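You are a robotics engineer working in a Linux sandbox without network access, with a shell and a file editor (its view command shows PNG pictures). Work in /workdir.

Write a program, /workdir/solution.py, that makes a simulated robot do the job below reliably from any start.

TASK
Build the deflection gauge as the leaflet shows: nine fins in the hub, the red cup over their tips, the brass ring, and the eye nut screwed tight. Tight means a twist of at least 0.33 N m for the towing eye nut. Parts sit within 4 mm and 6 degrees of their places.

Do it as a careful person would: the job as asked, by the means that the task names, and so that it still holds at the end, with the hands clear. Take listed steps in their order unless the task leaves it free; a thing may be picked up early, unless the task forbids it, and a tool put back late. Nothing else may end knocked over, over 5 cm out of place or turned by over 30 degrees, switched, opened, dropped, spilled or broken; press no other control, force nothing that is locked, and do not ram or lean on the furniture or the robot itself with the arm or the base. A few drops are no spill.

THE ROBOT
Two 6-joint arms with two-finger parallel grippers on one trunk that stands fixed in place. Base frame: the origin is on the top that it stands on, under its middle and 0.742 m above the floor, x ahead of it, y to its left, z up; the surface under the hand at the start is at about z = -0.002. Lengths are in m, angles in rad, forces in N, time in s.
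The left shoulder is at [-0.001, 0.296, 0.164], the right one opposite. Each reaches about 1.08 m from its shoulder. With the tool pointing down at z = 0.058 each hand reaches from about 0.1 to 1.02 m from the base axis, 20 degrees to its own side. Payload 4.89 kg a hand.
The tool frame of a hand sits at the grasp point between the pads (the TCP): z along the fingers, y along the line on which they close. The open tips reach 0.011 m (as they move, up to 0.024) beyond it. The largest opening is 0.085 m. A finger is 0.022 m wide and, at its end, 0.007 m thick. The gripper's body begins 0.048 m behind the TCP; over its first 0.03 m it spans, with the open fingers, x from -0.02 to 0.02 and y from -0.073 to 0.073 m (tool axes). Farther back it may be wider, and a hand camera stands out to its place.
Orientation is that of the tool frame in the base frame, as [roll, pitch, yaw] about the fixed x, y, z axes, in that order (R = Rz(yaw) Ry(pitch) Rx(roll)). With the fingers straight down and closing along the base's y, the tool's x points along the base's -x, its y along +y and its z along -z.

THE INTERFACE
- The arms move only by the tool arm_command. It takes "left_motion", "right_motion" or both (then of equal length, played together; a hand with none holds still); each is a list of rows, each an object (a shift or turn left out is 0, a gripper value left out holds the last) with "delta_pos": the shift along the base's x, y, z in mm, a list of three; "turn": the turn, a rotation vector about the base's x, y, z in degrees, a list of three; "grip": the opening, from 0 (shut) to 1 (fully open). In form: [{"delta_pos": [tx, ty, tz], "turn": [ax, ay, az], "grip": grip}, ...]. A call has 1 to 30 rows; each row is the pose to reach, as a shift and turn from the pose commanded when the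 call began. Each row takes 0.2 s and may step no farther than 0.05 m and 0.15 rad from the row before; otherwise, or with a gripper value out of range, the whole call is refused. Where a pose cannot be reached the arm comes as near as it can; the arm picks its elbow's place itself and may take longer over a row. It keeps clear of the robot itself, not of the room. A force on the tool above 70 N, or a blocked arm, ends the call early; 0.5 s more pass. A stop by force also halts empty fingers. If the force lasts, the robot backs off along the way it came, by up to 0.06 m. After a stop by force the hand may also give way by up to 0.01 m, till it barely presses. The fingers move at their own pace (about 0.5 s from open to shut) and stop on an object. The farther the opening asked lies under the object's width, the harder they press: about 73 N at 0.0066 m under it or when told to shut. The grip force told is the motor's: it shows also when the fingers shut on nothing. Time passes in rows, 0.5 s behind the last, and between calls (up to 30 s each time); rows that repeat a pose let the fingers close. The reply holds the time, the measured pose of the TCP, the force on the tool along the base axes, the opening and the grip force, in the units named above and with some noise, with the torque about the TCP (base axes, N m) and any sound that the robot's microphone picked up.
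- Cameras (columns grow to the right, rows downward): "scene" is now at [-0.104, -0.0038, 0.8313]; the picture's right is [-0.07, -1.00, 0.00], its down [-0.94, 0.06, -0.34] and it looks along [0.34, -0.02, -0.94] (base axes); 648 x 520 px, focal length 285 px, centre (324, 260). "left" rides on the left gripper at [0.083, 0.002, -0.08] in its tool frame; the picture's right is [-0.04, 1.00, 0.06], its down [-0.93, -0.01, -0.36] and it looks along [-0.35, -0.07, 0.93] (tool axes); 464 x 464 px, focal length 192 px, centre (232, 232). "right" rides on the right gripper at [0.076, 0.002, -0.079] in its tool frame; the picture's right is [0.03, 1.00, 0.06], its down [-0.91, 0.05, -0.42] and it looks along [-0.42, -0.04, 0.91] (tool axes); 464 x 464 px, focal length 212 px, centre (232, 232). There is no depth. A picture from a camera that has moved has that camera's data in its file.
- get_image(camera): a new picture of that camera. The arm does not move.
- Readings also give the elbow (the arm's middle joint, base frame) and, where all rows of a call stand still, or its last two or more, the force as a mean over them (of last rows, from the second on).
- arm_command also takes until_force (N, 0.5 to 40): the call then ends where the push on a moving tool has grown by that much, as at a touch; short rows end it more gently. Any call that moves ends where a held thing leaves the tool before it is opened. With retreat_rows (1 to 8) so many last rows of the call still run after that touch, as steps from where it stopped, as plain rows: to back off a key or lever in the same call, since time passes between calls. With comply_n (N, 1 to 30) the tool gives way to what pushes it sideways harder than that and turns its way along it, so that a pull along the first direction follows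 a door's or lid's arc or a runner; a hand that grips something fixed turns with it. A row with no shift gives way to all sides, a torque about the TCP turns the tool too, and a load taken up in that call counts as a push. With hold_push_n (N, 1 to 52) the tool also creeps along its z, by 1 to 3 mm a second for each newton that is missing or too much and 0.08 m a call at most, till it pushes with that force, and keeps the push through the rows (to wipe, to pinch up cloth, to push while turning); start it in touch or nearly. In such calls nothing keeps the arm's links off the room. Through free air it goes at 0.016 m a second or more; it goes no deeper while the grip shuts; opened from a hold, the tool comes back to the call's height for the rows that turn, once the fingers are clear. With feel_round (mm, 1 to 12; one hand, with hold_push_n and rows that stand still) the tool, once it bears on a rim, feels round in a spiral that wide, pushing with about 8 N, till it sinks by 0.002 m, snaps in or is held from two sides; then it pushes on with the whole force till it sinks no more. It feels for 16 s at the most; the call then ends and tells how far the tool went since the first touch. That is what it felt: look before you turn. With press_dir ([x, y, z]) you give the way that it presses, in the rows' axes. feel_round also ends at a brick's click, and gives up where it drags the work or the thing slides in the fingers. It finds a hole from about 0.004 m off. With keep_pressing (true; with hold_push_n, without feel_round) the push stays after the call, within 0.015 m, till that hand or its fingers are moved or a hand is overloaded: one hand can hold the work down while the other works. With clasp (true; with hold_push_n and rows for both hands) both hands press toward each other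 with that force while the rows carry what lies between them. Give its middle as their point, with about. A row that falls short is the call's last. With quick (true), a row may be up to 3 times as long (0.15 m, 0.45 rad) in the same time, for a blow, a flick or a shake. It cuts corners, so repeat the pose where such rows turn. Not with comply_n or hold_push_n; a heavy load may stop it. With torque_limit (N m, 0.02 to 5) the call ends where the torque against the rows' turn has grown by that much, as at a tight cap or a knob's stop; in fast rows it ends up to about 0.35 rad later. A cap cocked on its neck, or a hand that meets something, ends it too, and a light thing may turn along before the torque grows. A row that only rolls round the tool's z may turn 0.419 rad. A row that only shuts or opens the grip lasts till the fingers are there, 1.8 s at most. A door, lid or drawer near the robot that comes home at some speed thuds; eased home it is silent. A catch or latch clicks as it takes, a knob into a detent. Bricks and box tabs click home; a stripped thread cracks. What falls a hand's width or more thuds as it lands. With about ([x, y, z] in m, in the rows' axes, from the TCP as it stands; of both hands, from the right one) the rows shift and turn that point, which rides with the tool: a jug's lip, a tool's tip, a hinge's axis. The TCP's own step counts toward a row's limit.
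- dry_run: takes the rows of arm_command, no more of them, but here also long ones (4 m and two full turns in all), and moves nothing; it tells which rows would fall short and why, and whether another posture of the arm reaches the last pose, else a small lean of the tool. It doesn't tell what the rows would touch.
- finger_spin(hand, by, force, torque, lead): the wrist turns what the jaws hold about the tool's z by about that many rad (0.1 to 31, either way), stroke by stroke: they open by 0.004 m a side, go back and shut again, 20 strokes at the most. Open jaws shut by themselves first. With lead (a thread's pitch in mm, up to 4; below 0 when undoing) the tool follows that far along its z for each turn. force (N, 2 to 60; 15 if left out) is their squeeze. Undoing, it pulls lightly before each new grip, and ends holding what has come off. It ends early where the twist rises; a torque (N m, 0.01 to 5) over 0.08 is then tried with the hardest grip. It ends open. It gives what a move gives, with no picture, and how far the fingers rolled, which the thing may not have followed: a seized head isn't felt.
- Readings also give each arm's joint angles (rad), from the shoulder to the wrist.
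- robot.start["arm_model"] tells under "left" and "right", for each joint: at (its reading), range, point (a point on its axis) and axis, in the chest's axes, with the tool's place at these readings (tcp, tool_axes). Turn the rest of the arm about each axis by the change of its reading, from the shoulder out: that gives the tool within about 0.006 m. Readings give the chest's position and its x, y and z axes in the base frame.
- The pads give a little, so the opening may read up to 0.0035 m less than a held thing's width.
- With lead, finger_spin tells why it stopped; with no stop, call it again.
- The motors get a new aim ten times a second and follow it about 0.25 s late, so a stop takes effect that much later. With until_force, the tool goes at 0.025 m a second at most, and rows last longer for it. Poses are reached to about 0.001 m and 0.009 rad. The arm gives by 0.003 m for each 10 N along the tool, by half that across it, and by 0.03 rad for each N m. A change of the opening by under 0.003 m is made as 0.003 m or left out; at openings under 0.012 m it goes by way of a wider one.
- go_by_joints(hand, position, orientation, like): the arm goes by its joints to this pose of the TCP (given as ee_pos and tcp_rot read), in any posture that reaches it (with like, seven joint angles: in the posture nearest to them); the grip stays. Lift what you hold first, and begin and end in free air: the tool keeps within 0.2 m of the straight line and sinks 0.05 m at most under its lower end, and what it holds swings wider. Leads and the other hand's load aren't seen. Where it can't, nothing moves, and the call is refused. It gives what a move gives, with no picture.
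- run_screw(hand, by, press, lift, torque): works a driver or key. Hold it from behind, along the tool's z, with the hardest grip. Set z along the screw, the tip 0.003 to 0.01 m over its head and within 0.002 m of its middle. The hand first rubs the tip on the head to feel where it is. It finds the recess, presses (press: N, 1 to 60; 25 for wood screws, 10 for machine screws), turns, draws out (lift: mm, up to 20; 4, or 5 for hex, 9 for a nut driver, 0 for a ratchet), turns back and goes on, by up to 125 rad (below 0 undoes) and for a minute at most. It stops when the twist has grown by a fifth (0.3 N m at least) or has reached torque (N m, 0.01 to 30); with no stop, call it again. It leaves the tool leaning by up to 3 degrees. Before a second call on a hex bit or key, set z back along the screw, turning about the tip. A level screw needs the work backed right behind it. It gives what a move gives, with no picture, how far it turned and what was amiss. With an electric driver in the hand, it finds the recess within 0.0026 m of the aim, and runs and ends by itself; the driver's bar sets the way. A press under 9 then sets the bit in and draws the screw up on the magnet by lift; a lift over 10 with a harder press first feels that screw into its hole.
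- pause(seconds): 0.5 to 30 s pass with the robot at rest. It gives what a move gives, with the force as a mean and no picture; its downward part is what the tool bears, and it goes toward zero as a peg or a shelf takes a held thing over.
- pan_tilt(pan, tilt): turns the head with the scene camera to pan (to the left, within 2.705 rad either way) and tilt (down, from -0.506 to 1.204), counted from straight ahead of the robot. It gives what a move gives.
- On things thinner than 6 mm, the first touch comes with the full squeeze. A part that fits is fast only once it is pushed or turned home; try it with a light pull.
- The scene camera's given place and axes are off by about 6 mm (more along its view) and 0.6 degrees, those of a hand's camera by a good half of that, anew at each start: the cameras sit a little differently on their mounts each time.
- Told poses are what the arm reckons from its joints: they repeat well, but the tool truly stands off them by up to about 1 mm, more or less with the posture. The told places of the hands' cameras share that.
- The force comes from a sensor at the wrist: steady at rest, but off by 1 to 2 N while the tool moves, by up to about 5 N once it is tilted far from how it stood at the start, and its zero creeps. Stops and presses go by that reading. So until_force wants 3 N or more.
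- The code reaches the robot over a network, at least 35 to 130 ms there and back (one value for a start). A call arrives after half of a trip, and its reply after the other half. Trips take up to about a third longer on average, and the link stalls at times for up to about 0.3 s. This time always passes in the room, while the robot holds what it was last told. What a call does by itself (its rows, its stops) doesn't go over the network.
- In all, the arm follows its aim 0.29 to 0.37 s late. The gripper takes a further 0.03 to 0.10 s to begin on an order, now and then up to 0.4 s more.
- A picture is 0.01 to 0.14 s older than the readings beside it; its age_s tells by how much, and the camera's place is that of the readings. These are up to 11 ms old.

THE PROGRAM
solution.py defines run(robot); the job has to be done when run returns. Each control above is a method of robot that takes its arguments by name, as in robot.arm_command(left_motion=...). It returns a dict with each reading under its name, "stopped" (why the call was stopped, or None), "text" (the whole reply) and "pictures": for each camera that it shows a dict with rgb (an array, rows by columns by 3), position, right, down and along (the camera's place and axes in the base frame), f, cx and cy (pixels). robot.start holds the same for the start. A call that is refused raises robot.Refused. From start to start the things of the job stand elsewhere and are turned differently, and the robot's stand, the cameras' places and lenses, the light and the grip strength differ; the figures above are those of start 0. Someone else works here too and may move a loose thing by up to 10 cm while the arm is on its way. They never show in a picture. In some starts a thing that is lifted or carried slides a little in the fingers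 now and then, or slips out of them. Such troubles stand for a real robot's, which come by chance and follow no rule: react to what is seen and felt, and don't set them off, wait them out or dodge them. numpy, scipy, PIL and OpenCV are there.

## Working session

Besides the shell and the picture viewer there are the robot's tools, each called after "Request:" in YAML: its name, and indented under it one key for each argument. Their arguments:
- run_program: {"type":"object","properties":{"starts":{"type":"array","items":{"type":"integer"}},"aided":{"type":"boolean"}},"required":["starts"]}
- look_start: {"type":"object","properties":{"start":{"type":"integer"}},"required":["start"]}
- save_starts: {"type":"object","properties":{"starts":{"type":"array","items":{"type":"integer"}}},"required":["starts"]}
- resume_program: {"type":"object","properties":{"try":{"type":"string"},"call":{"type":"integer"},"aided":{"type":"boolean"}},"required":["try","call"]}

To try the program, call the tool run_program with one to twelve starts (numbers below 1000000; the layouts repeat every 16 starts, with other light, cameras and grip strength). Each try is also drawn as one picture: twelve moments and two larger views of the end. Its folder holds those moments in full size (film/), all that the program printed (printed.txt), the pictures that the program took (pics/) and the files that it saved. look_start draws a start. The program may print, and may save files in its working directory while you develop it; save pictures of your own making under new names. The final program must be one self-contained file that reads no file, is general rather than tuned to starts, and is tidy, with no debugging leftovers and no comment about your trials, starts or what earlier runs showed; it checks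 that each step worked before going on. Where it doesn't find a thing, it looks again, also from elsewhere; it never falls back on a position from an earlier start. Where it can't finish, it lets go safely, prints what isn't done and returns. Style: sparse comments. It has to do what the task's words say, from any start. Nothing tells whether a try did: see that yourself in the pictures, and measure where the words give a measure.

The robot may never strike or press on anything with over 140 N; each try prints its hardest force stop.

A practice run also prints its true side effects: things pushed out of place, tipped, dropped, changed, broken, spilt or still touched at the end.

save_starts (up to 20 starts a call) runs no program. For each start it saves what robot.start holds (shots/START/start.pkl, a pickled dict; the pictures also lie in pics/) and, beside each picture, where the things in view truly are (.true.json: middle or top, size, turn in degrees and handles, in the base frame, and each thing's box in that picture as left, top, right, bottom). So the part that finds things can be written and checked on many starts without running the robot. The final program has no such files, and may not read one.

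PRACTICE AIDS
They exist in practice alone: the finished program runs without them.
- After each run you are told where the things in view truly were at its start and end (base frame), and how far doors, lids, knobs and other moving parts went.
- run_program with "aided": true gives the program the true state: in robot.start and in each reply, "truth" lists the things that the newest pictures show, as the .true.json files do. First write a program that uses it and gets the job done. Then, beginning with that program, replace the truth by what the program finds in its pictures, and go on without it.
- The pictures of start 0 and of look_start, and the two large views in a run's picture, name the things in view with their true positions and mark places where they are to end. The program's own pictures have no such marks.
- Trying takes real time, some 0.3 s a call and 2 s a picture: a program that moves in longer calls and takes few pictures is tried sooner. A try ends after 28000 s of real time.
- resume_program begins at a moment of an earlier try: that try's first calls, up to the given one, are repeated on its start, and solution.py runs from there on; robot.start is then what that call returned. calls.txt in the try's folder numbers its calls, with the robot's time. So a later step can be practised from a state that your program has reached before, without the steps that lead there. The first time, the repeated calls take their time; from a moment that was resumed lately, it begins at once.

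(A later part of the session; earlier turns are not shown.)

```bash
cd /workdir && wc -l src/*.py && cat dev/mk.sh && cat src/a_kin.py src/b_room.py
```

```text
  149 src/a_kin.py
  212 src/b_room.py
  116 src/c_shapes.py
  309 src/d_sight.py
  186 src/e_find.py
  181 src/f_things.py
  206 src/g_arm.py
  214 src/h_cell.py
  414 src/i_job.py
 1987 total
#!/bin/bash
# mk.sh [final] | [-r RUN CALL] [extra.py]   (CALL: a step start or a picture's call)
cd /workdir
if [ "$1" = final ]; then cat src/?_*.py > solution.py; exit; fi
cat src/?_*.py dev/wrap.py > solution.py
if [ "$1" = -r ]; then python -c "
import pickle,zlib,base64
S=pickle.load(open('$2/state.pkl','rb'))
if $3 in S: s=S[$3]
else: s=(S[max([k for k in S if k<$3])][0] if S else 0,[p for p in pickle.load(open('$2/pics.pkl','rb')) if p['n']==$3][0]['state'])
print('RESUME=',base64.b64encode(zlib.compress(pickle.dumps(s)))); print('CTX[\"n\"]=$3')" >> solution.py; shift 3; fi
for f in "$@"; do cat $f >> solution.py; done
python -m py_compile solution.py
"""Builds the deflection gauge: nine fins, the red cup, the brass ring and the eye nut."""
import collections
import functools
import itertools
import operator

import cv2
import numpy as np
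from scipy import ndimage, optimize
from scipy.spatial.transform import Rotation

HANDS = ("left", "right")
OTHER = {"left": "right", "right": "left"}
X, Y, Z = np.eye(3)
first = operator.itemgetter(0)


# ---------------------------------------------------------------- poses

def unit(v):
    v = np.asarray(v, float)
    return v / np.maximum(np.linalg.norm(v, axis=-1, keepdims=True), 1e-12)


def turn(vector):
    return Rotation.from_rotvec(vector).as_matrix()


def turn_vector(matrix):
    return Rotation.from_matrix(matrix).as_rotvec()


def wrap(angle, period=2 * np.pi):
    return (angle + period / 2) % period - period / 2


def pose(place=(0, 0, 0), axes=np.eye(3)):
    T = np.eye(4)
    T[:3, :3], T[:3, 3] = axes, place
    return T


def flat_pose(x, y, z, yaw):
    return pose((x, y, z), turn(Z * yaw))


def axes_from(x, z):
    z = unit(z)
    x = unit(x - z * (x @ z))
    return np.column_stack([x, np.cross(z, x), z])


def inverse(T):
    return pose(-T[:3, :3].T @ T[:3, 3], T[:3, :3].T)


def apply(T, points):
    return np.asarray(points, float) @ T[:3, :3].T + T[:3, 3]


def grown(T, size):
    return pose(T[:3, 3] * size, T[:3, :3])


def shifted(T, shift):
    return pose(T[:3, 3] + shift, T[:3, :3])


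def turned_about(T, point, vector):
    R = turn(vector)
    return pose(point + R @ (T[:3, 3] - point), R @ T[:3, :3])


def yaw_of(T):
    return np.arctan2(T[1, 0], T[0, 0])


def gap(A, B):
    """Distance and angle between two poses."""
    return np.linalg.norm(A[:3, 3] - B[:3, 3]), np.linalg.norm(turn_vector(A[:3, :3] @ B[:3, :3].T))


def line(A, B, step=0.01, angle=0.1):
    """Poses along the straight way from A (left out) to B."""
    shift, vector = B[:3, 3] - A[:3, 3], turn_vector(B[:3, :3] @ A[:3, :3].T)
    n = int(max(1, np.ceil(np.linalg.norm(shift) / step), np.ceil(np.linalg.norm(vector) / angle)))
    return [pose(A[:3, 3] + shift * k / n, turn(vector * k / n) @ A[:3, :3]) for k in range(1, n + 1)]


def tool_down(place, camera_yaw, pitch=0.0, roll=0.0):
    """Tool pointing down, its camera toward camera_yaw; pitch leans the wrist toward the camera."""
    R = turn(Z * camera_yaw) @ turn(Y * pitch) @ turn(X * roll) @ np.diag([1.0, -1.0, -1.0])
    return pose(place, R)


# ---------------------------------------------------------------- the arms

SHOULDER = np.array([0.06, -0.42, 0.164])  # the left arm mirrors the right one
UPPER_ARM, FOREARM, SIDE_STEP, WRIST, HAND = 0.425, 0.392, 0.134, 0.1, 0.242
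JOINT_LOW = np.array([-2.93, -1.62, 0.2, -1.11, 0.3, -3.01])
JOINT_HIGH = np.array([2.93, 1.91, 2.82, 4.72, 2.84, 3.01])
MIRROR = {"right": np.ones(3), "left": np.array([1.0, -1.0, 1.0])}
FULL_OPEN = 0.085


def chain(hand, q):
    """Four points and three directions along the arm, and the tool's pose, for joint rows q."""
    q = np.atleast_2d(q)
    q1, q2, q3, q4, q5, q6 = q.T[:, :, None]
    ahead, side = np.cos(q1) * X + np.sin(q1) * Y, np.cos(q1) * Y - np.sin(q1) * X
    elbow = SHOULDER + UPPER_ARM * (np.sin(q2) * ahead + np.cos(q2) * Z)
    wrist = elbow + FOREARM * (np.sin(q2 + q3) * ahead + np.cos(q2 + q3) * Z)
    link = np.cos(q2 + q3 - q4) * ahead - np.sin(q2 + q3 - q4) * Z
    centre = wrist + SIDE_STEP * side + WRIST * link
    z = np.cos(q5) * side + np.sin(q5) * np.cross(side, link)
    x = -np.cos(q6) * link - np.sin(q6) * np.cross(z, link)
    m = MIRROR[hand]
    T = np.tile(np.eye(4), (len(q), 1, 1))
    T[:, :3, 0], T[:, :3, 1], T[:, :3, 2] = x * m, np.cross(z * m, x * m), z * m
    T[:, :3, 3] = (centre + HAND * z) * m
    shoulder = np.broadcast_to(SHOULDER, elbow.shape)
    return np.stack([shoulder, elbow, wrist, centre, side, link, ahead], 1) * m, T


def tool_at(hand, q):
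    return chain(hand, q)[1][0]


def joints_for(hand, T):
    """Joint angles for a tool pose with the arm ahead and the elbow up, or None."""
    m = MIRROR[hand]
    x, z = T[:3, 0] * m, T[:3, 2] * m
    centre = T[:3, 3] * m - HAND * z - SHOULDER
    radius = np.hypot(*centre[:2])
    if radius < SIDE_STEP + 0.02:
        return None
    q1 = wrap(np.arctan2(centre[1], centre[0]) - np.arcsin(SIDE_STEP / radius))
    ahead, side = np.array([np.cos(q1), np.sin(q1), 0]), np.array([-np.sin(q1), np.cos(q1), 0])
    link = unit(np.cross(z, side))
    wrist = centre - WRIST * link
    out, up = wrist @ ahead, wrist[2]
    bend = (out ** 2 + up ** 2 - UPPER_ARM ** 2 - FOREARM ** 2) / (2 * UPPER_ARM * FOREARM)
    if abs(bend) > 1:
        return None
    q3 = np.arccos(bend)
    q2 = np.arctan2(out, up) - np.arctan2(FOREARM * np.sin(q3), UPPER_ARM + FOREARM * bend)
    q4 = wrap(q2 + q3 - np.arctan2(-link[2], link @ ahead) - 1.8) + 1.8
    q = np.array([q1, q2, q3, q4, np.arccos(np.clip(z @ side, -1, 1)), np.arctan2(-x @ np.cross(z, link), -x @ link)])
    return q if np.all((q > JOINT_LOW) & (q < JOINT_HIGH)) else None


# ---------------------------------------------------------------- clearance and paths

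def block(T, half, rim=0.0):
    return inverse(T), np.array(half, float), rim, False


def drum(x, y, low, high, radius):
    return inverse(pose((x, y, (low + high) / 2))), np.array([radius, 1.0, (high - low) / 2]), 0.0, True


def rod(a, b, radius):
    a, b = np.array(a, float), np.array(b, float)
    across = Y if abs(unit(b - a)[1]) < 0.9 else X
    return block(pose((a + b) / 2, axes_from(across, b - a)), (0, 0, np.linalg.norm(b - a) / 2), radius)


def solid_distances(points, solids):
    """Signed distance from each point to each solid."""
    frames, half, rim, is_round = (np.array(column, np.float32) for column in zip(*solids))
    flat = points.reshape(-1, 3).astype(np.float32)
    x, y, z = (np.abs(flat @ frames[:, k, :3].T + frames[:, k, 3]) for k in range(3))
    rounds = is_round > 0
    x[:, rounds], y[:, rounds] = np.hypot(x[:, rounds], y[:, rounds]), 0
    x, y, z = x - half[:, 0], y - half[:, 1], z - half[:, 2]
    outside = np.sqrt(np.maximum(x, 0) ** 2 + np.maximum(y, 0) ** 2 + np.maximum(z, 0) ** 2)
    inside = np.minimum(np.maximum(np.maximum(x, y), z), 0)
    return (outside + inside - rim).reshape(*points.shape[:-1], -1)


TRUNK = [
    rod((-0.008, 0, 0.13), (-0.17, 0, 0.8), 0.022),
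    rod((-0.18, 0, 0.88), (-0.12, 0, 0.87), 0.09),
    block(pose((-0.018, 0, 0.118)), (0.094, 0.024, 0.016)),
    drum(-0.082, 0, 0.1, 0.14, 0.034),
    drum(0, 0, 0, 0.1, 0.056),
]
FEET = {hand: [drum(0.06, y, 0, 0.225, 0.062), drum(0.06, y, 0, 0.05, 0.077)]
        for hand, y in (("left", 0.42), ("right", -0.42))}
FIXED = TRUNK + FEET["left"] + FEET["right"]
BOUNDS = [block(pose((x, 0, 0.5)), (0.1, 2, 1)) for x in (-0.54, 0.8)]


def arm_ball_table():
    """Each ball of an arm as weights on the rows that chain gives, with its radius."""
    balls = [((1, 0, 0, 0, s, 0, 0), 0.061) for s in (0.07, 0.11, 0.145)]
    balls += [((1, 0, 0, 0, 0.178, 0, s), 0.03) for s in (-0.032, 0.032)]
    balls += [((1 - t, t, 0, 0, 0.138, 0, 0), 0.06 if abs(t - 0.5) > 0.25 else 0.052) for t in np.arange(1, 8) / 8]
    balls += [((0, 1, 0, 0, s, 0, 0), 0.066) for s in (0.15, 0.085, 0.02)]
    balls += [((0, 1 - t, t, 0, 0.007, 0, 0), 0.046) for t in np.arange(1, 8) / 8]
    balls += [((0, 0, 1, 0, s, 0, 0), 0.046) for s in (-0.015, 0.03, 0.08)]
    balls += [((0, 0, 1, 0, SIDE_STEP, s, 0), 0.046) for s in (-0.02, 0.02, 0.06)]
    return np.array([weights for weights, _ in balls]), np.array([radius for _, radius in balls])


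ARM_WEIGHTS, ARM_RADII = arm_ball_table()
UPPER_BALLS, FOREARM_BALLS = 15, 22


def finger_reach(opening):
    """How far the finger tips stand beyond the TCP."""
    return np.sqrt(0.0575 ** 2 - (opening / 2 - 0.0055) ** 2) - 0.033


def hand_balls(opening):
    """Balls (x, y, z, radius) in the tool's frame that fill wrist, gripper, camera and fingers."""
    inner, tip = opening / 2, finger_reach(opening)
    knuckle = 0.0552 + 0.16 * inner, -0.0633 - 0.55 * inner
    balls = [(0, 0, z, 0.045) for z in (-0.26, -0.22, -0.18, -0.145, -0.115)]
    balls += [(0.048, 0, -0.105, 0.014), (0.076, 0, -0.093, 0.025)]
    for side in (-1, 1):
        half = [(x, inner + 0.0037, tip - z, 0.005) for x in (-0.007, 0, 0.007) for z in (0.004, 0.012, 0.02)]
        half += [(x, inner + y, tip - z, r) for x in (-0.006, 0.006)
                 for y, z, r in ((0.006, 0.03, 0.008), (0.012, 0.042, 0.011), (0.025, 0.052, 0.011))]
        half += [(x, 0.0132 + t * (inner - 0.0057), -0.0773 + t * (tip + 0.033), 0.01)
                 for x in (-0.011, 0.011) for t in (0.3, 0.65, 1)]
        half += [(0, (inner + 0.025 + knuckle[0]) / 2, (tip - 0.052 + knuckle[1]) / 2, 0.016)]
        half += [(0, *knuckle, 0.017), (0, 0.02, -0.092, 0.03)]
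        balls += [(x, side * y, z, r) for x, y, z, r in half]
    return np.array(balls)


def arm_balls(hand, q, tool_balls):
    rows, T = chain(hand, q)
    at_tool = tool_balls[:, :3] @ T[:, :3, :3].transpose(0, 2, 1) + T[:, None, :3, 3]
    return np.concatenate([ARM_WEIGHTS @ rows, at_tool], 1), np.concatenate([ARM_RADII, tool_balls[:, 3]])


def arm_solids(hand, q, opening):
    """A resting arm as solids."""
    rows, T = chain(hand, q)
    (shoulder, elbow, wrist, centre, side, link, _), T = rows[0], T[0]
    tip = finger_reach(opening)
    return [
        rod(shoulder, shoulder + 0.15 * side, 0.066),
        rod(shoulder + 0.138 * side, elbow + 0.138 * side, 0.058),
        rod(elbow + 0.02 * side, elbow + 0.15 * side, 0.066),
        rod(elbow + 0.007 * side, wrist + 0.007 * side, 0.046),
        rod(wrist - 0.015 * side, wrist + SIDE_STEP * side, 0.046),
        rod(centre - 0.12 * link, centre, 0.046),
        rod(*apply(T, [(0, 0, -0.26), (0, 0, -0.11)]), 0.045),
        rod(*apply(T, [(0.05, 0, -0.1), (0.076, 0, -0.093)]), 0.025),
        block(T @ pose((0, 0, -0.062)), (0.02, 0.075, 0.035)),
        block(T @ pose((0, 0, tip - 0.025)), (0.013, opening / 2 + 0.015, 0.025)),
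    ]


class Space:
    """Where one arm may be, given the solids of the room and of the rest of the robot."""

    def __init__(self, hand, tool_balls, room, robot):
        self.hand, self.tool_balls = hand, tool_balls
        self.room, self.robot = room, robot + TRUNK + FEET[OTHER[hand]]

    def gaps(self, q):
        """For joint rows q, the gaps of the arm's sections to the room's solids and to the robot itself."""
        centres, radii = arm_balls(self.hand, q, self.tool_balls)
        n, k = len(centres), len(self.room)
        outer = solid_distances(centres, self.room + self.robot + FEET[self.hand]) - radii[:, None]
        outer[:, :UPPER_BALLS, -2:] = 1.0
        outer = np.minimum.reduceat(outer, (0, UPPER_BALLS, len(ARM_RADII) + 4), axis=1)
        far, near = slice(FOREARM_BALLS, None), slice(FOREARM_BALLS)
        own = np.linalg.norm(centres[:, far, None] - centres[:, None, near], axis=-1) - radii[far, None] - radii[near]
        own[:, :len(ARM_RADII) + 3 - FOREARM_BALLS, UPPER_BALLS:] = 1.0
        return outer[:, :, :k].reshape(n, -1), np.hstack([outer[:, :, k:].reshape(n, -1), own.min((1, 2))[:, None]])

    def margins(self, q):
        """Along joint rows q, the least gap to anything and that to the robot's other parts."""
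        room, robot = self.gaps(q)
        room[:, ::len(self.room)] *= 5  # the bench, which is the room's first solid, may come closest
        return min(room.min(), robot.min() - 0.008), robot[:, :-1].min()

    def leeway(self, q):
        return self.margins(q)[0]

    def admits(self, q, start, margin):
        """Whether joint rows q keep a margin, or at least the gaps that the arm has at the start."""
        return all(np.all(g >= np.minimum(least - 0.001, margin)) for g, least in zip(self.gaps(q), self.gaps(start)))

    def straight(self, poses):
        """Joint rows for poses that follow one another, or None where the arm cannot follow."""
        rows = [joints_for(self.hand, T) for T in poses]
        if any(q is None for q in rows) or (len(rows) > 1 and np.abs(np.diff(rows, axis=0)).max() > 0.6):
            return None
        return np.array(rows)

    def path(self, start, goal, rng):
        """Corners in joint space of a free way from start to goal, or None."""
        for margin, effort in ((0.025, 0), (0.014, 0), (0.02, 200), (0.007, 400)):
            corners = self.search(start, goal, rng, margin, effort)
            if corners:
                return corners
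        return None

    def search(self, start, goal, rng, margin, effort):
        need = [np.minimum(g.min(0) - 0.002, margin) for g in self.gaps(np.array([start, goal]))]

        def free(a, b):
            n = int(np.ceil(joint_travel(a, b) / 0.02)) + 1
            rows = np.linspace(b, a, n, endpoint=False)
            for part in (rows[::5], np.delete(rows, slice(None, None, 5), 0)):
                if len(part) and not all(np.all(g >= least) for g, least in zip(self.gaps(part), need)):
                    return False
            return True

        if free(start, goal):
            return [start, goal]
        ends = [tool_at(self.hand, q) for q in (start, goal)]
        trees = [[(start, None)], [(goal, None)]]
        for tree, T in zip(trees, ends):
            for rise in (0.05, 0.1, 0.17, 0.25, 0.33):
                q = joints_for(self.hand, shifted(T, Z * rise))
                if q is None or not free(tree[-1][0], q):
                    break
                tree.append((q, tree[-1]))
        pairs = sorted(itertools.product(*map(enumerate, trees)), key=lambda p: p[0][0] + p[1][0])
        link = next(((a, b) for (_, a), (_, b) in pairs[1:] if free(a[0], b[0])), None)
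        for k in range(effort):
            if link:
                break
            mine, theirs = trees[k % 2], trees[1 - k % 2]
            aim = start + (goal - start) * rng.uniform(-0.2, 1.2, 6) + rng.normal(0, 0.5, 6)
            aim = np.clip(aim, JOINT_LOW, JOINT_HIGH)
            near = min(mine, key=lambda node: joint_travel(node[0], aim))
            q = near[0] + (aim - near[0]) * min(1.0, 0.35 / joint_travel(near[0], aim))
            same = joints_for(self.hand, tool_at(self.hand, q))
            if same is None or np.abs(same - q).max() > 0.01 or not free(near[0], q):
                continue
            mine.append((q, near))
            other = min(theirs, key=lambda node: joint_travel(node[0], q))
            if free(q, other[0]):
                link = (other, mine[-1]) if k % 2 else (mine[-1], other)
        if not link:
            return None
        corners = list(ancestors(link[0]))[::-1] + list(ancestors(link[1]))
        short, k = [start], 0
        while k < len(corners) - 1:
            k = next((j for j in range(len(corners) - 1, k + 1, -1) if free(corners[k], corners[j])), k + 1)
            short.append(corners[k])
        return short


def joint_travel(a, b):
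    """About how far the arm's parts move between two postures."""
    return np.linalg.norm((a - b) * (0.75, 0.75, 0.55, 0.35, 0.3, 0.12)) + 1e-9


def ancestors(node):
    while node:
        yield node[0]
        node = node[1]
```

```bash
cd /workdir && cat src/c_shapes.py src/d_sight.py
```

```text
# ---------------------------------------------------------------- the parts' shapes

MM = 0.001


class Shape:
    """Triangles, points with tangents on the sharp edges, and chords with normals on the curved faces."""

    def __init__(self, faces=(), edges=(), chords=()):
        self.faces = np.reshape(faces, (-1, 3, 3))
        self.edges = np.reshape(edges, (-1, 2, 3))
        self.chords = np.reshape(chords, (-1, 4, 3))

    def __add__(self, other):
        return Shape(*(np.concatenate(both) for both in zip(vars(self).values(), vars(other).values())))

    def placed(self, T):
        R = T[:3, :3].T
        return Shape(apply(T, self.faces), np.hstack([apply(T, self.edges[:, :1]), self.edges[:, 1:] @ R]),
                     np.hstack([apply(T, self.chords[:, :2]), self.chords[:, 2:] @ R]))

    def outline(self, eye):
        """Points and tangents on the sharp edges, and where the curved faces turn away from the eye."""
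        a, b, m, n = self.chords.transpose(1, 0, 2)
        u, v = ((eye - a) * m).sum(1), ((eye - b) * n).sum(1)
        k = u * v < 0
        t = (u[k] / (u[k] - v[k]))[:, None]
        points = a[k] + t * (b - a)[k]
        tangents = unit(np.cross(m[k] + t * (n - m)[k], eye - points))
        return np.vstack([self.edges[:, 0], points]), np.vstack([self.edges[:, 1], tangents])


def skin(grid):
    a, b, c, d = grid[:-1, :-1], grid[1:, :-1], grid[1:, 1:], grid[:-1, 1:]
    return Shape(np.stack([a, b, c, a, c, d], 2))


def strokes(corners, spacing, closed=True):
    corners, edges = np.array(corners, float), []
    for a, b in zip(corners if closed else corners[:-1], np.roll(corners, -1, 0)):
        n = round(np.linalg.norm(b - a) / spacing)
        edges += [((a + (b - a) * (k + 0.5) / n) * MM, unit(b - a)) for k in range(n)]
    return Shape(edges=edges)


def spokes(count):
    angles = np.linspace(0, 2 * np.pi, count + 1)
    return np.column_stack([np.cos(angles), np.sin(angles), 0 * angles])


def lathe(profile, sharp, spacing):
    """A turned part from (radius, height) pairs; sharp lists those that show as a circle."""
    profile, out = np.array(profile) * MM, spokes(32)
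    shape = skin(np.array([r * spokes(16) + z * Z for r, z in profile]))
    for r, z in profile[list(sharp)]:
        shape += Shape(edges=[(r * u + z * Z, np.cross(Z, u)) for u in spokes(int(2 * np.pi * r / MM / spacing))[1:]])
    for a, b in zip(profile, profile[1:]):
        normals = unit((b - a)[1] * out - (b - a)[0] * Z)
        n = round(abs(b - a)[1] / MM / spacing) if b[1] > a[1] else 0
        for r, z in (a + (b - a) * (k + 0.5) / n for k in range(n)):
            points = r * out + z * Z
            shape += Shape(chords=np.stack([points[:-1], points[1:], normals[:-1], normals[1:]], 1))
    return shape


def torus(major, minor):
    out, around = spokes(24)[:, None], spokes(16)[None]
    normals = out * around[..., :1] + Z * around[..., 1:2]
    grid = (major * out + minor * normals) * MM
    across = np.stack([grid[1:, :-1], grid[1:, 1:], normals[1:, :-1], normals[1:, 1:]], 2)
    along = np.stack([grid[:-1, 1::2], grid[1:, 1::2], normals[:-1, 1::2], normals[1:, 1::2]], 2)
    return skin(grid[:, ::2]) + Shape(chords=across) + Shape(chords=along)


def prism(section, half, middle, spacing):
    """A section of (x, z) corners, all in sight of its middle, drawn out along y."""
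    rims = np.array([[(x, y, z) for x, z in section + section[:1]] for y in (-half, half)])
    hubs = np.array([[(middle[0], y, middle[1])] * (len(section) + 1) for y in (-half, half)])
    shape = skin(np.array([hubs[0], rims[0], rims[1], hubs[1]]) * MM)
    for corners in [*rims, *rims.transpose(1, 0, 2)[1:]]:
        shape += strokes(corners, spacing if len(corners) > 2 else min(spacing, half * 0.7), closed=False)
    return shape


def rack_shape(slots):
    half = (slots - 1) * RACK_PITCH / MM / 2 + 18
    return (prism([(-36, 0), (36, 0), (36, 8), (-36, 8)], half, (0, 4), 8)
            + prism([(-28, 8), (22.2, 8), (22.2, 32.6), (-28, 32.6)], half, (0, 20), 8))


def rack_seats(slots):
    return [pose((-0.0155, (k - (slots - 1) / 2) * RACK_PITCH, 0.008)) for k in range(slots)]


FINS, RACK_PITCH = 9, 0.0435
HUB_SEATS = [flat_pose(0, 0, 0, 2 * np.pi * k / FINS) @ pose((0.0145, 0, 0.0082)) for k in range(FINS)]
SLOT_DEPTH, HUB_RADIUS, HUB_TOP, STUD_TOP = 0.0244, 0.0475, 0.0326, 0.2125
CUP_SEAT, RING_SEAT, NUT_SEAT = 0.158, 0.189, 0.1995

SLOT = strokes([(-0.5, -2.75, 24.5), (19, -2.75, 24.5), (19, 2.75, 24.5), (-0.5, 2.75, 24.5)], 3.5)
HUB = sum((SLOT.placed(seat) for seat in HUB_SEATS),
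          lathe([(47.4, 0), (47.3, 32.7), (10.2, 32.7), (10.2, 192), (5.3, 197), (5.3, 212), (0, 212)], (0, 1, 3, 5), 5))
HUB_BASE = Shape(HUB.faces, HUB.edges[HUB.edges[:, 0, 2] < 0.05], HUB.chords[HUB.chords[:, 0, 2] < 0.1])
FIN_SECTION = [(0, 0), (18.5, 0), (18.5, 24.3), (31.4, 24.3), (60, 59), (60, 112), (27, 146.8), (8.1, 146.8),
               (8.1, 157.7), (6, 159.8), (0, 159.8)]
FIN_CORNERS = np.insert(FIN_SECTION, 1, 0, axis=1) * MM
FIN = prism(FIN_SECTION, 2.5, (4, 80), 5)
CUP = lathe([(10.5, 12), (24, 12), (29, 0), (30.3, 0), (30.3, 14), (17.7, 18), (17.7, 30.5), (10.5, 30.5), (10.5, 12)],
            (0, 3, 4, 5, 6, 7), 3.5)
RING = lathe([(10.9, 0.4), (18.6, 0.4), (18.6, 10), (10.9, 10), (10.9, 0.4)], range(4), 2.5)
NUT = (lathe([(6, 12), (6, 0), (14.4, 0), (14.4, 13.6), (8.5, 20.7), (0, 20.7)], (1, 2, 3), 3)
       + torus(17.35, 5.1).placed(pose((0, 0, 0.0371), turn(Y * np.pi / 2))))
LEAFLET_HALF, LEAFLET_HEIGHT = np.array([0.0975, 0.2125]), 0.269
LEAFLET = prism([(-97.5, 0), (97.5, 0), (0, 269)], 212.5, (0, 90), 12)


# ---------------------------------------------------------------- pictures

def balls_in(solid):
    """A row of balls that about fills a solid."""
    frame, half, rim, is_round = solid
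    k = 2 if is_round else half.argmax()
    radius = half[0] if is_round else np.sort(half)[1] + rim
    end = max(half[k] + rim - 0.6 * radius, 0)
    centres = apply(inverse(frame), np.linspace(-end, end, int(3 * end / radius) + 2)[:, None] * np.eye(3)[k])
    return np.column_stack([centres, np.full(len(centres), radius)])


FIXED_BALLS = np.vstack([balls_in(solid) for solid in FIXED])


def ball_ranges(eye, rays, balls):
    """How far each ray from the eye runs before it meets a ball."""
    centres = (balls[:, :3] - eye).astype(np.float32)
    outside = (centres ** 2).sum(1) - balls[:, 3].astype(np.float32) ** 2
    along = rays.astype(np.float32) @ centres[outside > 0].T
    inside = along ** 2 - outside[outside > 0]
    return np.where((inside > 0) & (along > 0), along - np.sqrt(np.abs(inside)), 9.0).min(-1)


def face_ranges(eye, rays, faces):
    """How far each ray from the eye runs before it meets a triangle."""
    if not len(rays):
        return np.zeros(0)
    axes = axes_from(unit((0.3, 0.5, 0.8)), rays.mean(0))
    rays, corners = (rays @ axes).astype(np.float32), ((faces - eye) @ axes).astype(np.float32)
    flat, spread = (v[..., :2] / np.maximum(v[..., 2:], 1e-4) for v in (corners, rays))
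    a, b, c = corners[np.all((flat.max(1) > spread.min(0)) & (flat.min(1) < spread.max(0)), 1)].transpose(1, 0, 2)
    volume = (a * np.cross(b, c)).sum(1)
    real = np.abs(volume) > 1e-11
    u, v, w = (rays @ (np.cross(p, q)[real].T / volume[real]) for p, q in ((b, c), (c, a), (a, b)))
    return 1 / np.where(np.minimum(np.minimum(u, v), w) >= 0, u + v + w, 0).max(1, initial=0.1)


def sample(image, pixels, method=cv2.INTER_LINEAR):
    pixels = np.asarray(pixels, np.float32)
    values = cv2.remap(image, pixels.reshape(len(pixels), -1, 2), None, method)
    return values.reshape(pixels.shape[:-1] + image.shape[2:])


def doubled(directions):
    """Directions at twice their angle, so that opposite ones are alike."""
    x, y = directions[..., 0], directions[..., 1]
    return np.stack([x * x - y * y, 2 * x * y], -1) / (x * x + y * y + 1e-18)[..., None]


def squares(directions):
    """The like of doubled for directions in space: the product of two is the square of that of the directions."""
    return directions[..., [0, 1, 2, 0, 1, 2]] * directions[..., [0, 1, 2, 1, 2, 0]] * np.sqrt(np.float32([1, 1, 1, 2, 2, 2]))


def edge_field(image):
    """At each pixel, the doubled direction of the colour's steepest change, times that change."""
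    level = cv2.GaussianBlur(image, (0, 0), 5) + 25
    gx, gy = (cv2.Scharr(image, cv2.CV_32F, k, 1 - k, scale=1 / 32) / level for k in (1, 0))
    field = np.dstack([(gx * gx - gy * gy) @ np.ones(3, np.float32), (2 * gx * gy) @ np.ones(3, np.float32)])
    return field / np.sqrt(np.hypot(field[..., :1], field[..., 1:]) + 1e-12)


def crests(field, grain):
    """The edge field thinned to its crests, with strong edges all counting alike."""
    strength = np.hypot(field[..., 0], field[..., 1]) + 1e-9
    return field * ((strength / cv2.dilate(strength, np.ones((3, 3)))) ** 4 * strength
                    / (strength ** 2 + grain ** 2))[..., None]


class View:
    """One picture of a hand's camera."""

    def __init__(self, picture, hand, mount, robot_balls):
        u, _, vt = np.linalg.svd(np.column_stack([picture["right"], picture["down"], picture["along"]]))
        self.told, self.hand, self.mount = pose(picture["position"], u @ vt), hand, mount
        self.rgb, self.focal = cv2.GaussianBlur(np.asarray(picture["rgb"], np.float32), (0, 0), 0.55), picture["f"]
        self.centre = np.array([picture["cx"], picture["cy"]]) - 0.5
        self.extent = np.array(self.rgb.shape[1::-1])
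        self.robot_balls = np.vstack([robot_balls, FIXED_BALLS])
        self.edges = edge_field(self.rgb)
        self.grain = 2.5 * float(np.median(np.linalg.norm(self.edges[:len(self.rgb) // 2], axis=-1))) + 0.005
        self.blurs = {}

    @property
    def T(self):
        return self.told @ self.mount

    @property
    def eye(self):
        return self.T[:3, 3]

    def project(self, points):
        local = apply(inverse(self.T), points)
        return self.centre + self.focal * local[..., :2] / np.maximum(local[..., 2:], 1e-3)

    def rays(self, pixels):
        flat = (pixels - self.centre) / self.focal
        return unit(np.concatenate([flat, np.ones_like(flat[..., :1])], -1) @ self.T[:3, :3].T)

    def on_level(self, pixels, z):
        rays = self.rays(pixels)
        return self.eye + rays * (z - self.eye[2]) / rays[..., 2:]

    def frames(self, pixels):
        return np.all((pixels > 3) & (pixels < self.extent - 4), -1)

    def range_map(self, cast):
        ranges = cast(self.rays(np.dstack(np.meshgrid(*(np.arange(1.5, n, 4) for n in self.extent)))))
        return cv2.resize(cv2.erode(ranges, np.ones((3, 3))), tuple(self.extent), interpolation=cv2.INTER_NEAREST)

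    def robot_ranges(self):
        return self.range_map(lambda rays: ball_ranges(self.eye, rays, self.robot_balls))

    def open_to(self, points):
        """The pixels of a grid of points, and which of them are in the picture and not behind the robot."""
        pixels = self.project(points)
        free = sample(self.robot_ranges, pixels, cv2.INTER_NEAREST) > np.linalg.norm(points - self.eye, axis=-1)
        return pixels, free & self.frames(pixels)

    def lines(self, blur):
        if blur not in self.blurs:
            field = cv2.GaussianBlur(crests(self.edges, self.grain), (0, 0), blur) * (1.5 + 1.3 * blur)
            self.blurs[blur] = field / np.sqrt(1 + (field ** 2).sum(-1, keepdims=True))
        return self.blurs[blur]

    def outline(self, shape, T, size, blockers=None):
        """The shape's edge points and tangents that show here, in its own frame."""
        eye = self.eye
        points, tangents = shape.outline(apply(inverse(T), eye) / size)
        world = apply(T, points * size)
        ranges, rays = np.linalg.norm(world - eye, axis=1), unit(world - eye)
        keep = np.flatnonzero(self.frames(self.project(world)) & (np.abs((rays @ T[:3, :3] * tangents).sum(1)) < 0.98))
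        keep = keep[ball_ranges(eye, rays[keep], self.robot_balls) > ranges[keep]]
        keep = keep[face_ranges(eye, rays[keep], apply(T, shape.faces * size)) > ranges[keep] - 0.0012]
        if blockers is not None:
            keep = keep[face_ranges(eye, rays[keep], blockers) > ranges[keep] - 0.002]
        keep = keep[np.unique(self.project(world[keep]) // 2 @ (1, 4096), return_index=True)[1]]
        return points[keep], tangents[keep]

    def normals(self, points, tangents):
        along = unit(self.project(points + 1e-4 * tangents) - self.project(points))
        return along[..., ::-1] * (1, -1)

    def edge_forms(self, points, blockers):
        """For a grid of points, quadratic forms that tell how well an edge of any direction suits the picture."""
        pixels, shown = self.open_to(points)
        ranges = self.range_map(lambda rays: np.array([face_ranges(self.eye, row, blockers) for row in rays]))
        shown &= sample(ranges, pixels, cv2.INTER_NEAREST) > np.linalg.norm(points - self.eye, axis=-1) - 0.004
        field = crests(self.edges, self.grain)
        field = sample(cv2.GaussianBlur(field, (0, 0), 2) - cv2.GaussianBlur(field, (0, 0), 8), pixels)
        rays = unit(points - self.eye)
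        across = (unit(np.cross(self.T[:3, 1], rays)) + 1j * unit(np.cross(rays, self.T[:3, 0]))).astype(np.complex64)
        return (squares(across) * ((1j * field[..., 1] - field[..., 0]) * shown)[..., None]).real, shown


def level_grid(low, high, cell, z):
    xs, ys = np.meshgrid(np.arange(low[0], high[0], cell), np.arange(low[1], high[1], cell))
    return np.dstack([xs, ys, np.full_like(xs, z)])


# ---------------------------------------------------------------- where the cameras really sit

def grain_matches(views, z, reach, cell=0.0015, half=13):
    """Pixels of pairs of views that show the same patch of the bench's grain."""
    grid, maps, found = level_grid((-0.15, -0.7), (0.7, 0.7), cell, z), [], []
    for view in views:
        pixels, shown = view.open_to(grid)
        image = sample(np.log(view.rgb.mean(-1) + 25), pixels, cv2.INTER_CUBIC)
        shown = (shown & (unit(view.eye - grid)[..., 2] > 0.55)).astype(np.uint8)
        maps.append((cv2.GaussianBlur(image, (0, 0), 0.6) - cv2.GaussianBlur(image, (0, 0), 4),
                     cv2.erode(shown, np.ones((2 * (half + reach) + 1,) * 2), borderValue=0)))
    wide = half + reach
    for a, b in itertools.combinations(range(len(views)), 2):
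        pairs = []
        for i, j in np.argwhere((maps[a][1] & maps[b][1])[::18, ::18]) * 18:
            likeness = cv2.matchTemplate(maps[b][0][i - wide:i + wide + 1, j - wide:j + wide + 1],
                                         maps[a][0][i - half:i + half + 1, j - half:j + half + 1], cv2.TM_CCOEFF_NORMED)
            _, best, _, (x, y) = cv2.minMaxLoc(likeness)
            if best < 0.75 or min(x, y) == 0 or max(x, y) == 2 * reach:
                continue
            n = likeness[y - 1:y + 2, x - 1:x + 2].astype(float).T
            skew = (n[2, 2] + n[0, 0] - n[0, 2] - n[2, 0]) / 4
            curve = -np.array([[n[2, 1] - 2 * n[1, 1] + n[0, 1], skew], [skew, n[1, 2] - 2 * n[1, 1] + n[1, 0]]])
            if np.linalg.eigvalsh(curve)[0] > 0.025:
                shift = np.linalg.solve(curve, [n[2, 1] - n[0, 1], n[1, 2] - n[1, 0]]) / 2 + (x - reach, y - reach)
                pairs.append((grid[i, j], grid[i, j] + np.append(shift * cell, 0)))
        if pairs:
            first, second = np.transpose(pairs, (1, 0, 2))
            found.append((views[a], views[a].project(first), views[b], views[b].project(second)))
    return found


def calibrate(views, z):
    """Corrects the mount that one camera's views share till they agree about the bench; gives its height."""
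    mount = views[0].mount
    x = np.array([*mount[:3, 3], *turn_vector(mount[:3, :3]), z])

    def misses(x, matches):
        mount[:] = pose(x[:3], turn(x[3:6]))
        apart = [(a.on_level(p, x[6]) - b.on_level(q, x[6]))[:, :2].ravel() / MM for a, p, b, q in matches]
        return np.concatenate(apart + [x * 30])

    for reach in (8, 3):
        matches = grain_matches(views, x[6], reach)
        for scale in (2.0, 0.3):
            x = optimize.least_squares(misses, x, args=(matches,), loss="cauchy", f_scale=scale, x_scale=0.01).x
        left = np.abs(misses(x, matches))
    return x[6], int((left < 0.6).sum() // 2)


# ---------------------------------------------------------------- fitting shapes to edges

class Slack:
    """How far a pose may be off: shifts and turns in a frame, and a share of the size."""

    def __init__(self, frame, shifts, turns, size=0.0):
        self.frame = frame
        self.spread = np.array([*np.broadcast_to(shifts, 3), *np.broadcast_to(turns, 3), size])

    def moves(self, steps):
        steps = np.atleast_2d(steps) * self.spread
        moves = np.tile(np.eye(4), (len(steps), 1, 1))
        moves[:, :3, :3], moves[:, :3, 3] = turn(steps[:, 3:6]), steps[:, :3]
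        return self.frame @ moves @ inverse(self.frame), np.exp(steps[:, 6])

    def carry(self, steps, T, size, points):
        moves, growth = self.moves(steps)
        poses = moves @ T
        return size * growth[:, None, None] * (points @ poses[:, :3, :3].transpose(0, 2, 1)) + poses[:, None, :3, 3]


class Fit:
    """A shape's pose, found by laying its edges on those in the views."""

    def __init__(self, shape, T, size, slack, views, blockers=None):
        self.shape, self.first, self.slack, self.views, self.blockers = shape, (T, size), slack, views, blockers
        self.step = np.zeros(7)
        self.points, self.support = np.zeros((0, 3)), np.zeros(0)

    @property
    def count(self):
        return len(self.support)

    @property
    def score(self):
        return self.support.sum() / max(self.count, 1)

    @property
    def T(self):
        return self.slack.moves(self.step)[0][0] @ self.first[0]

    @property
    def size(self):
        return self.slack.moves(self.step)[1][0] * self.first[1]

    def sighted(self, most):
        T, size, rng = self.T, self.size, np.random.default_rng(0)
        for view in self.views:
            points, tangents = view.outline(self.shape, T, size, self.blockers)
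            keep = rng.permutation(len(points))[:most]
            if len(keep) > 3:
                yield view, points[keep], view.normals(apply(T, points[keep] * size), tangents[keep] @ T[:3, :3].T)

    def search(self, blurs=(4, 2, 2, 1), tries=500):
        """Tries many poses within the slack, closing in on the best."""
        rng, sighted = np.random.default_rng(0), list(self.sighted(max(50, 400 // len(self.views))))
        if sighted:
            best, spread = self.step[None], 1.0
            for blur in blurs:
                steps = np.vstack([best, best[rng.integers(len(best), size=tries)] + rng.normal(0, spread, (tries, 7))])
                votes = [(sample(view.lines(blur), view.project(self.slack.carry(steps, *self.first, points)))
                          * doubled(normals)).sum(-1) for view, points, normals in sighted]
                scores = np.hstack(votes).mean(1) - 0.004 * (steps[:, self.slack.spread > 0] ** 2).sum(1)
                best, spread = steps[np.argsort(-scores)[:tries // 50]], spread * 0.4
            self.step = best[0]
        return self

    def refine(self, reaches=(4, 2.5, 1.5)):
        for reach in reaches:
            offsets, rates, peaks, places = np.arange(-reach - 1, reach + 1.1, 0.5), [], [], []
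            sighted = list(self.sighted(400))
            if not sighted:
                self.points, self.support = np.zeros((0, 3)), np.zeros(0)
                break
            for view, points, normals in sighted:
                probes = self.step + np.vstack([np.zeros(7), 1e-3 * np.eye(7)])
                pixels = view.project(self.slack.carry(probes, *self.first, points))
                rates.append(((pixels[1:] - pixels[0]) * normals).sum(-1).T / 1e-3)
                across = sample(view.edges, pixels[0][:, None] + offsets[:, None] * normals[:, None], cv2.INTER_CUBIC)
                strength = (across * doubled(normals)[:, None]).sum(-1) / view.grain
                before, at, after = strength[:, :-2], strength[:, 1:-1], strength[:, 2:]
                aligned = at * view.grain > 0.6 * np.linalg.norm(across[:, 1:-1], axis=-1)
                peaks.append(np.where(aligned & (at > before) & (at >= after), at ** 2 / (at ** 2 + 1), 0))
                places.append(offsets[1:-1] + 0.25 * (after - before) / np.maximum(2 * at - before - after, 1e-6))
            rates, peaks, places = np.vstack(rates), np.vstack(peaks), np.vstack(places)
            change, rows = np.zeros(7), np.arange(len(rates))
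            for width in np.geomspace(reach * 0.8, max(reach * 0.3, 0.7), 6):
                pull = peaks * np.exp(-0.5 * ((places - (rates @ change)[:, None]) / width) ** 2)
                pick = pull.argmax(1)
                weighted = rates.T * pull[rows, pick] / (1 + width ** 2)
                stiffness = weighted @ rates + np.eye(7)
                change = np.linalg.solve(stiffness, weighted @ places[rows, pick] - self.step)
            self.step = self.step + change
            self.points, self.support = np.vstack([points for _, points, _ in sighted]), pull.max(1)
        return self
```

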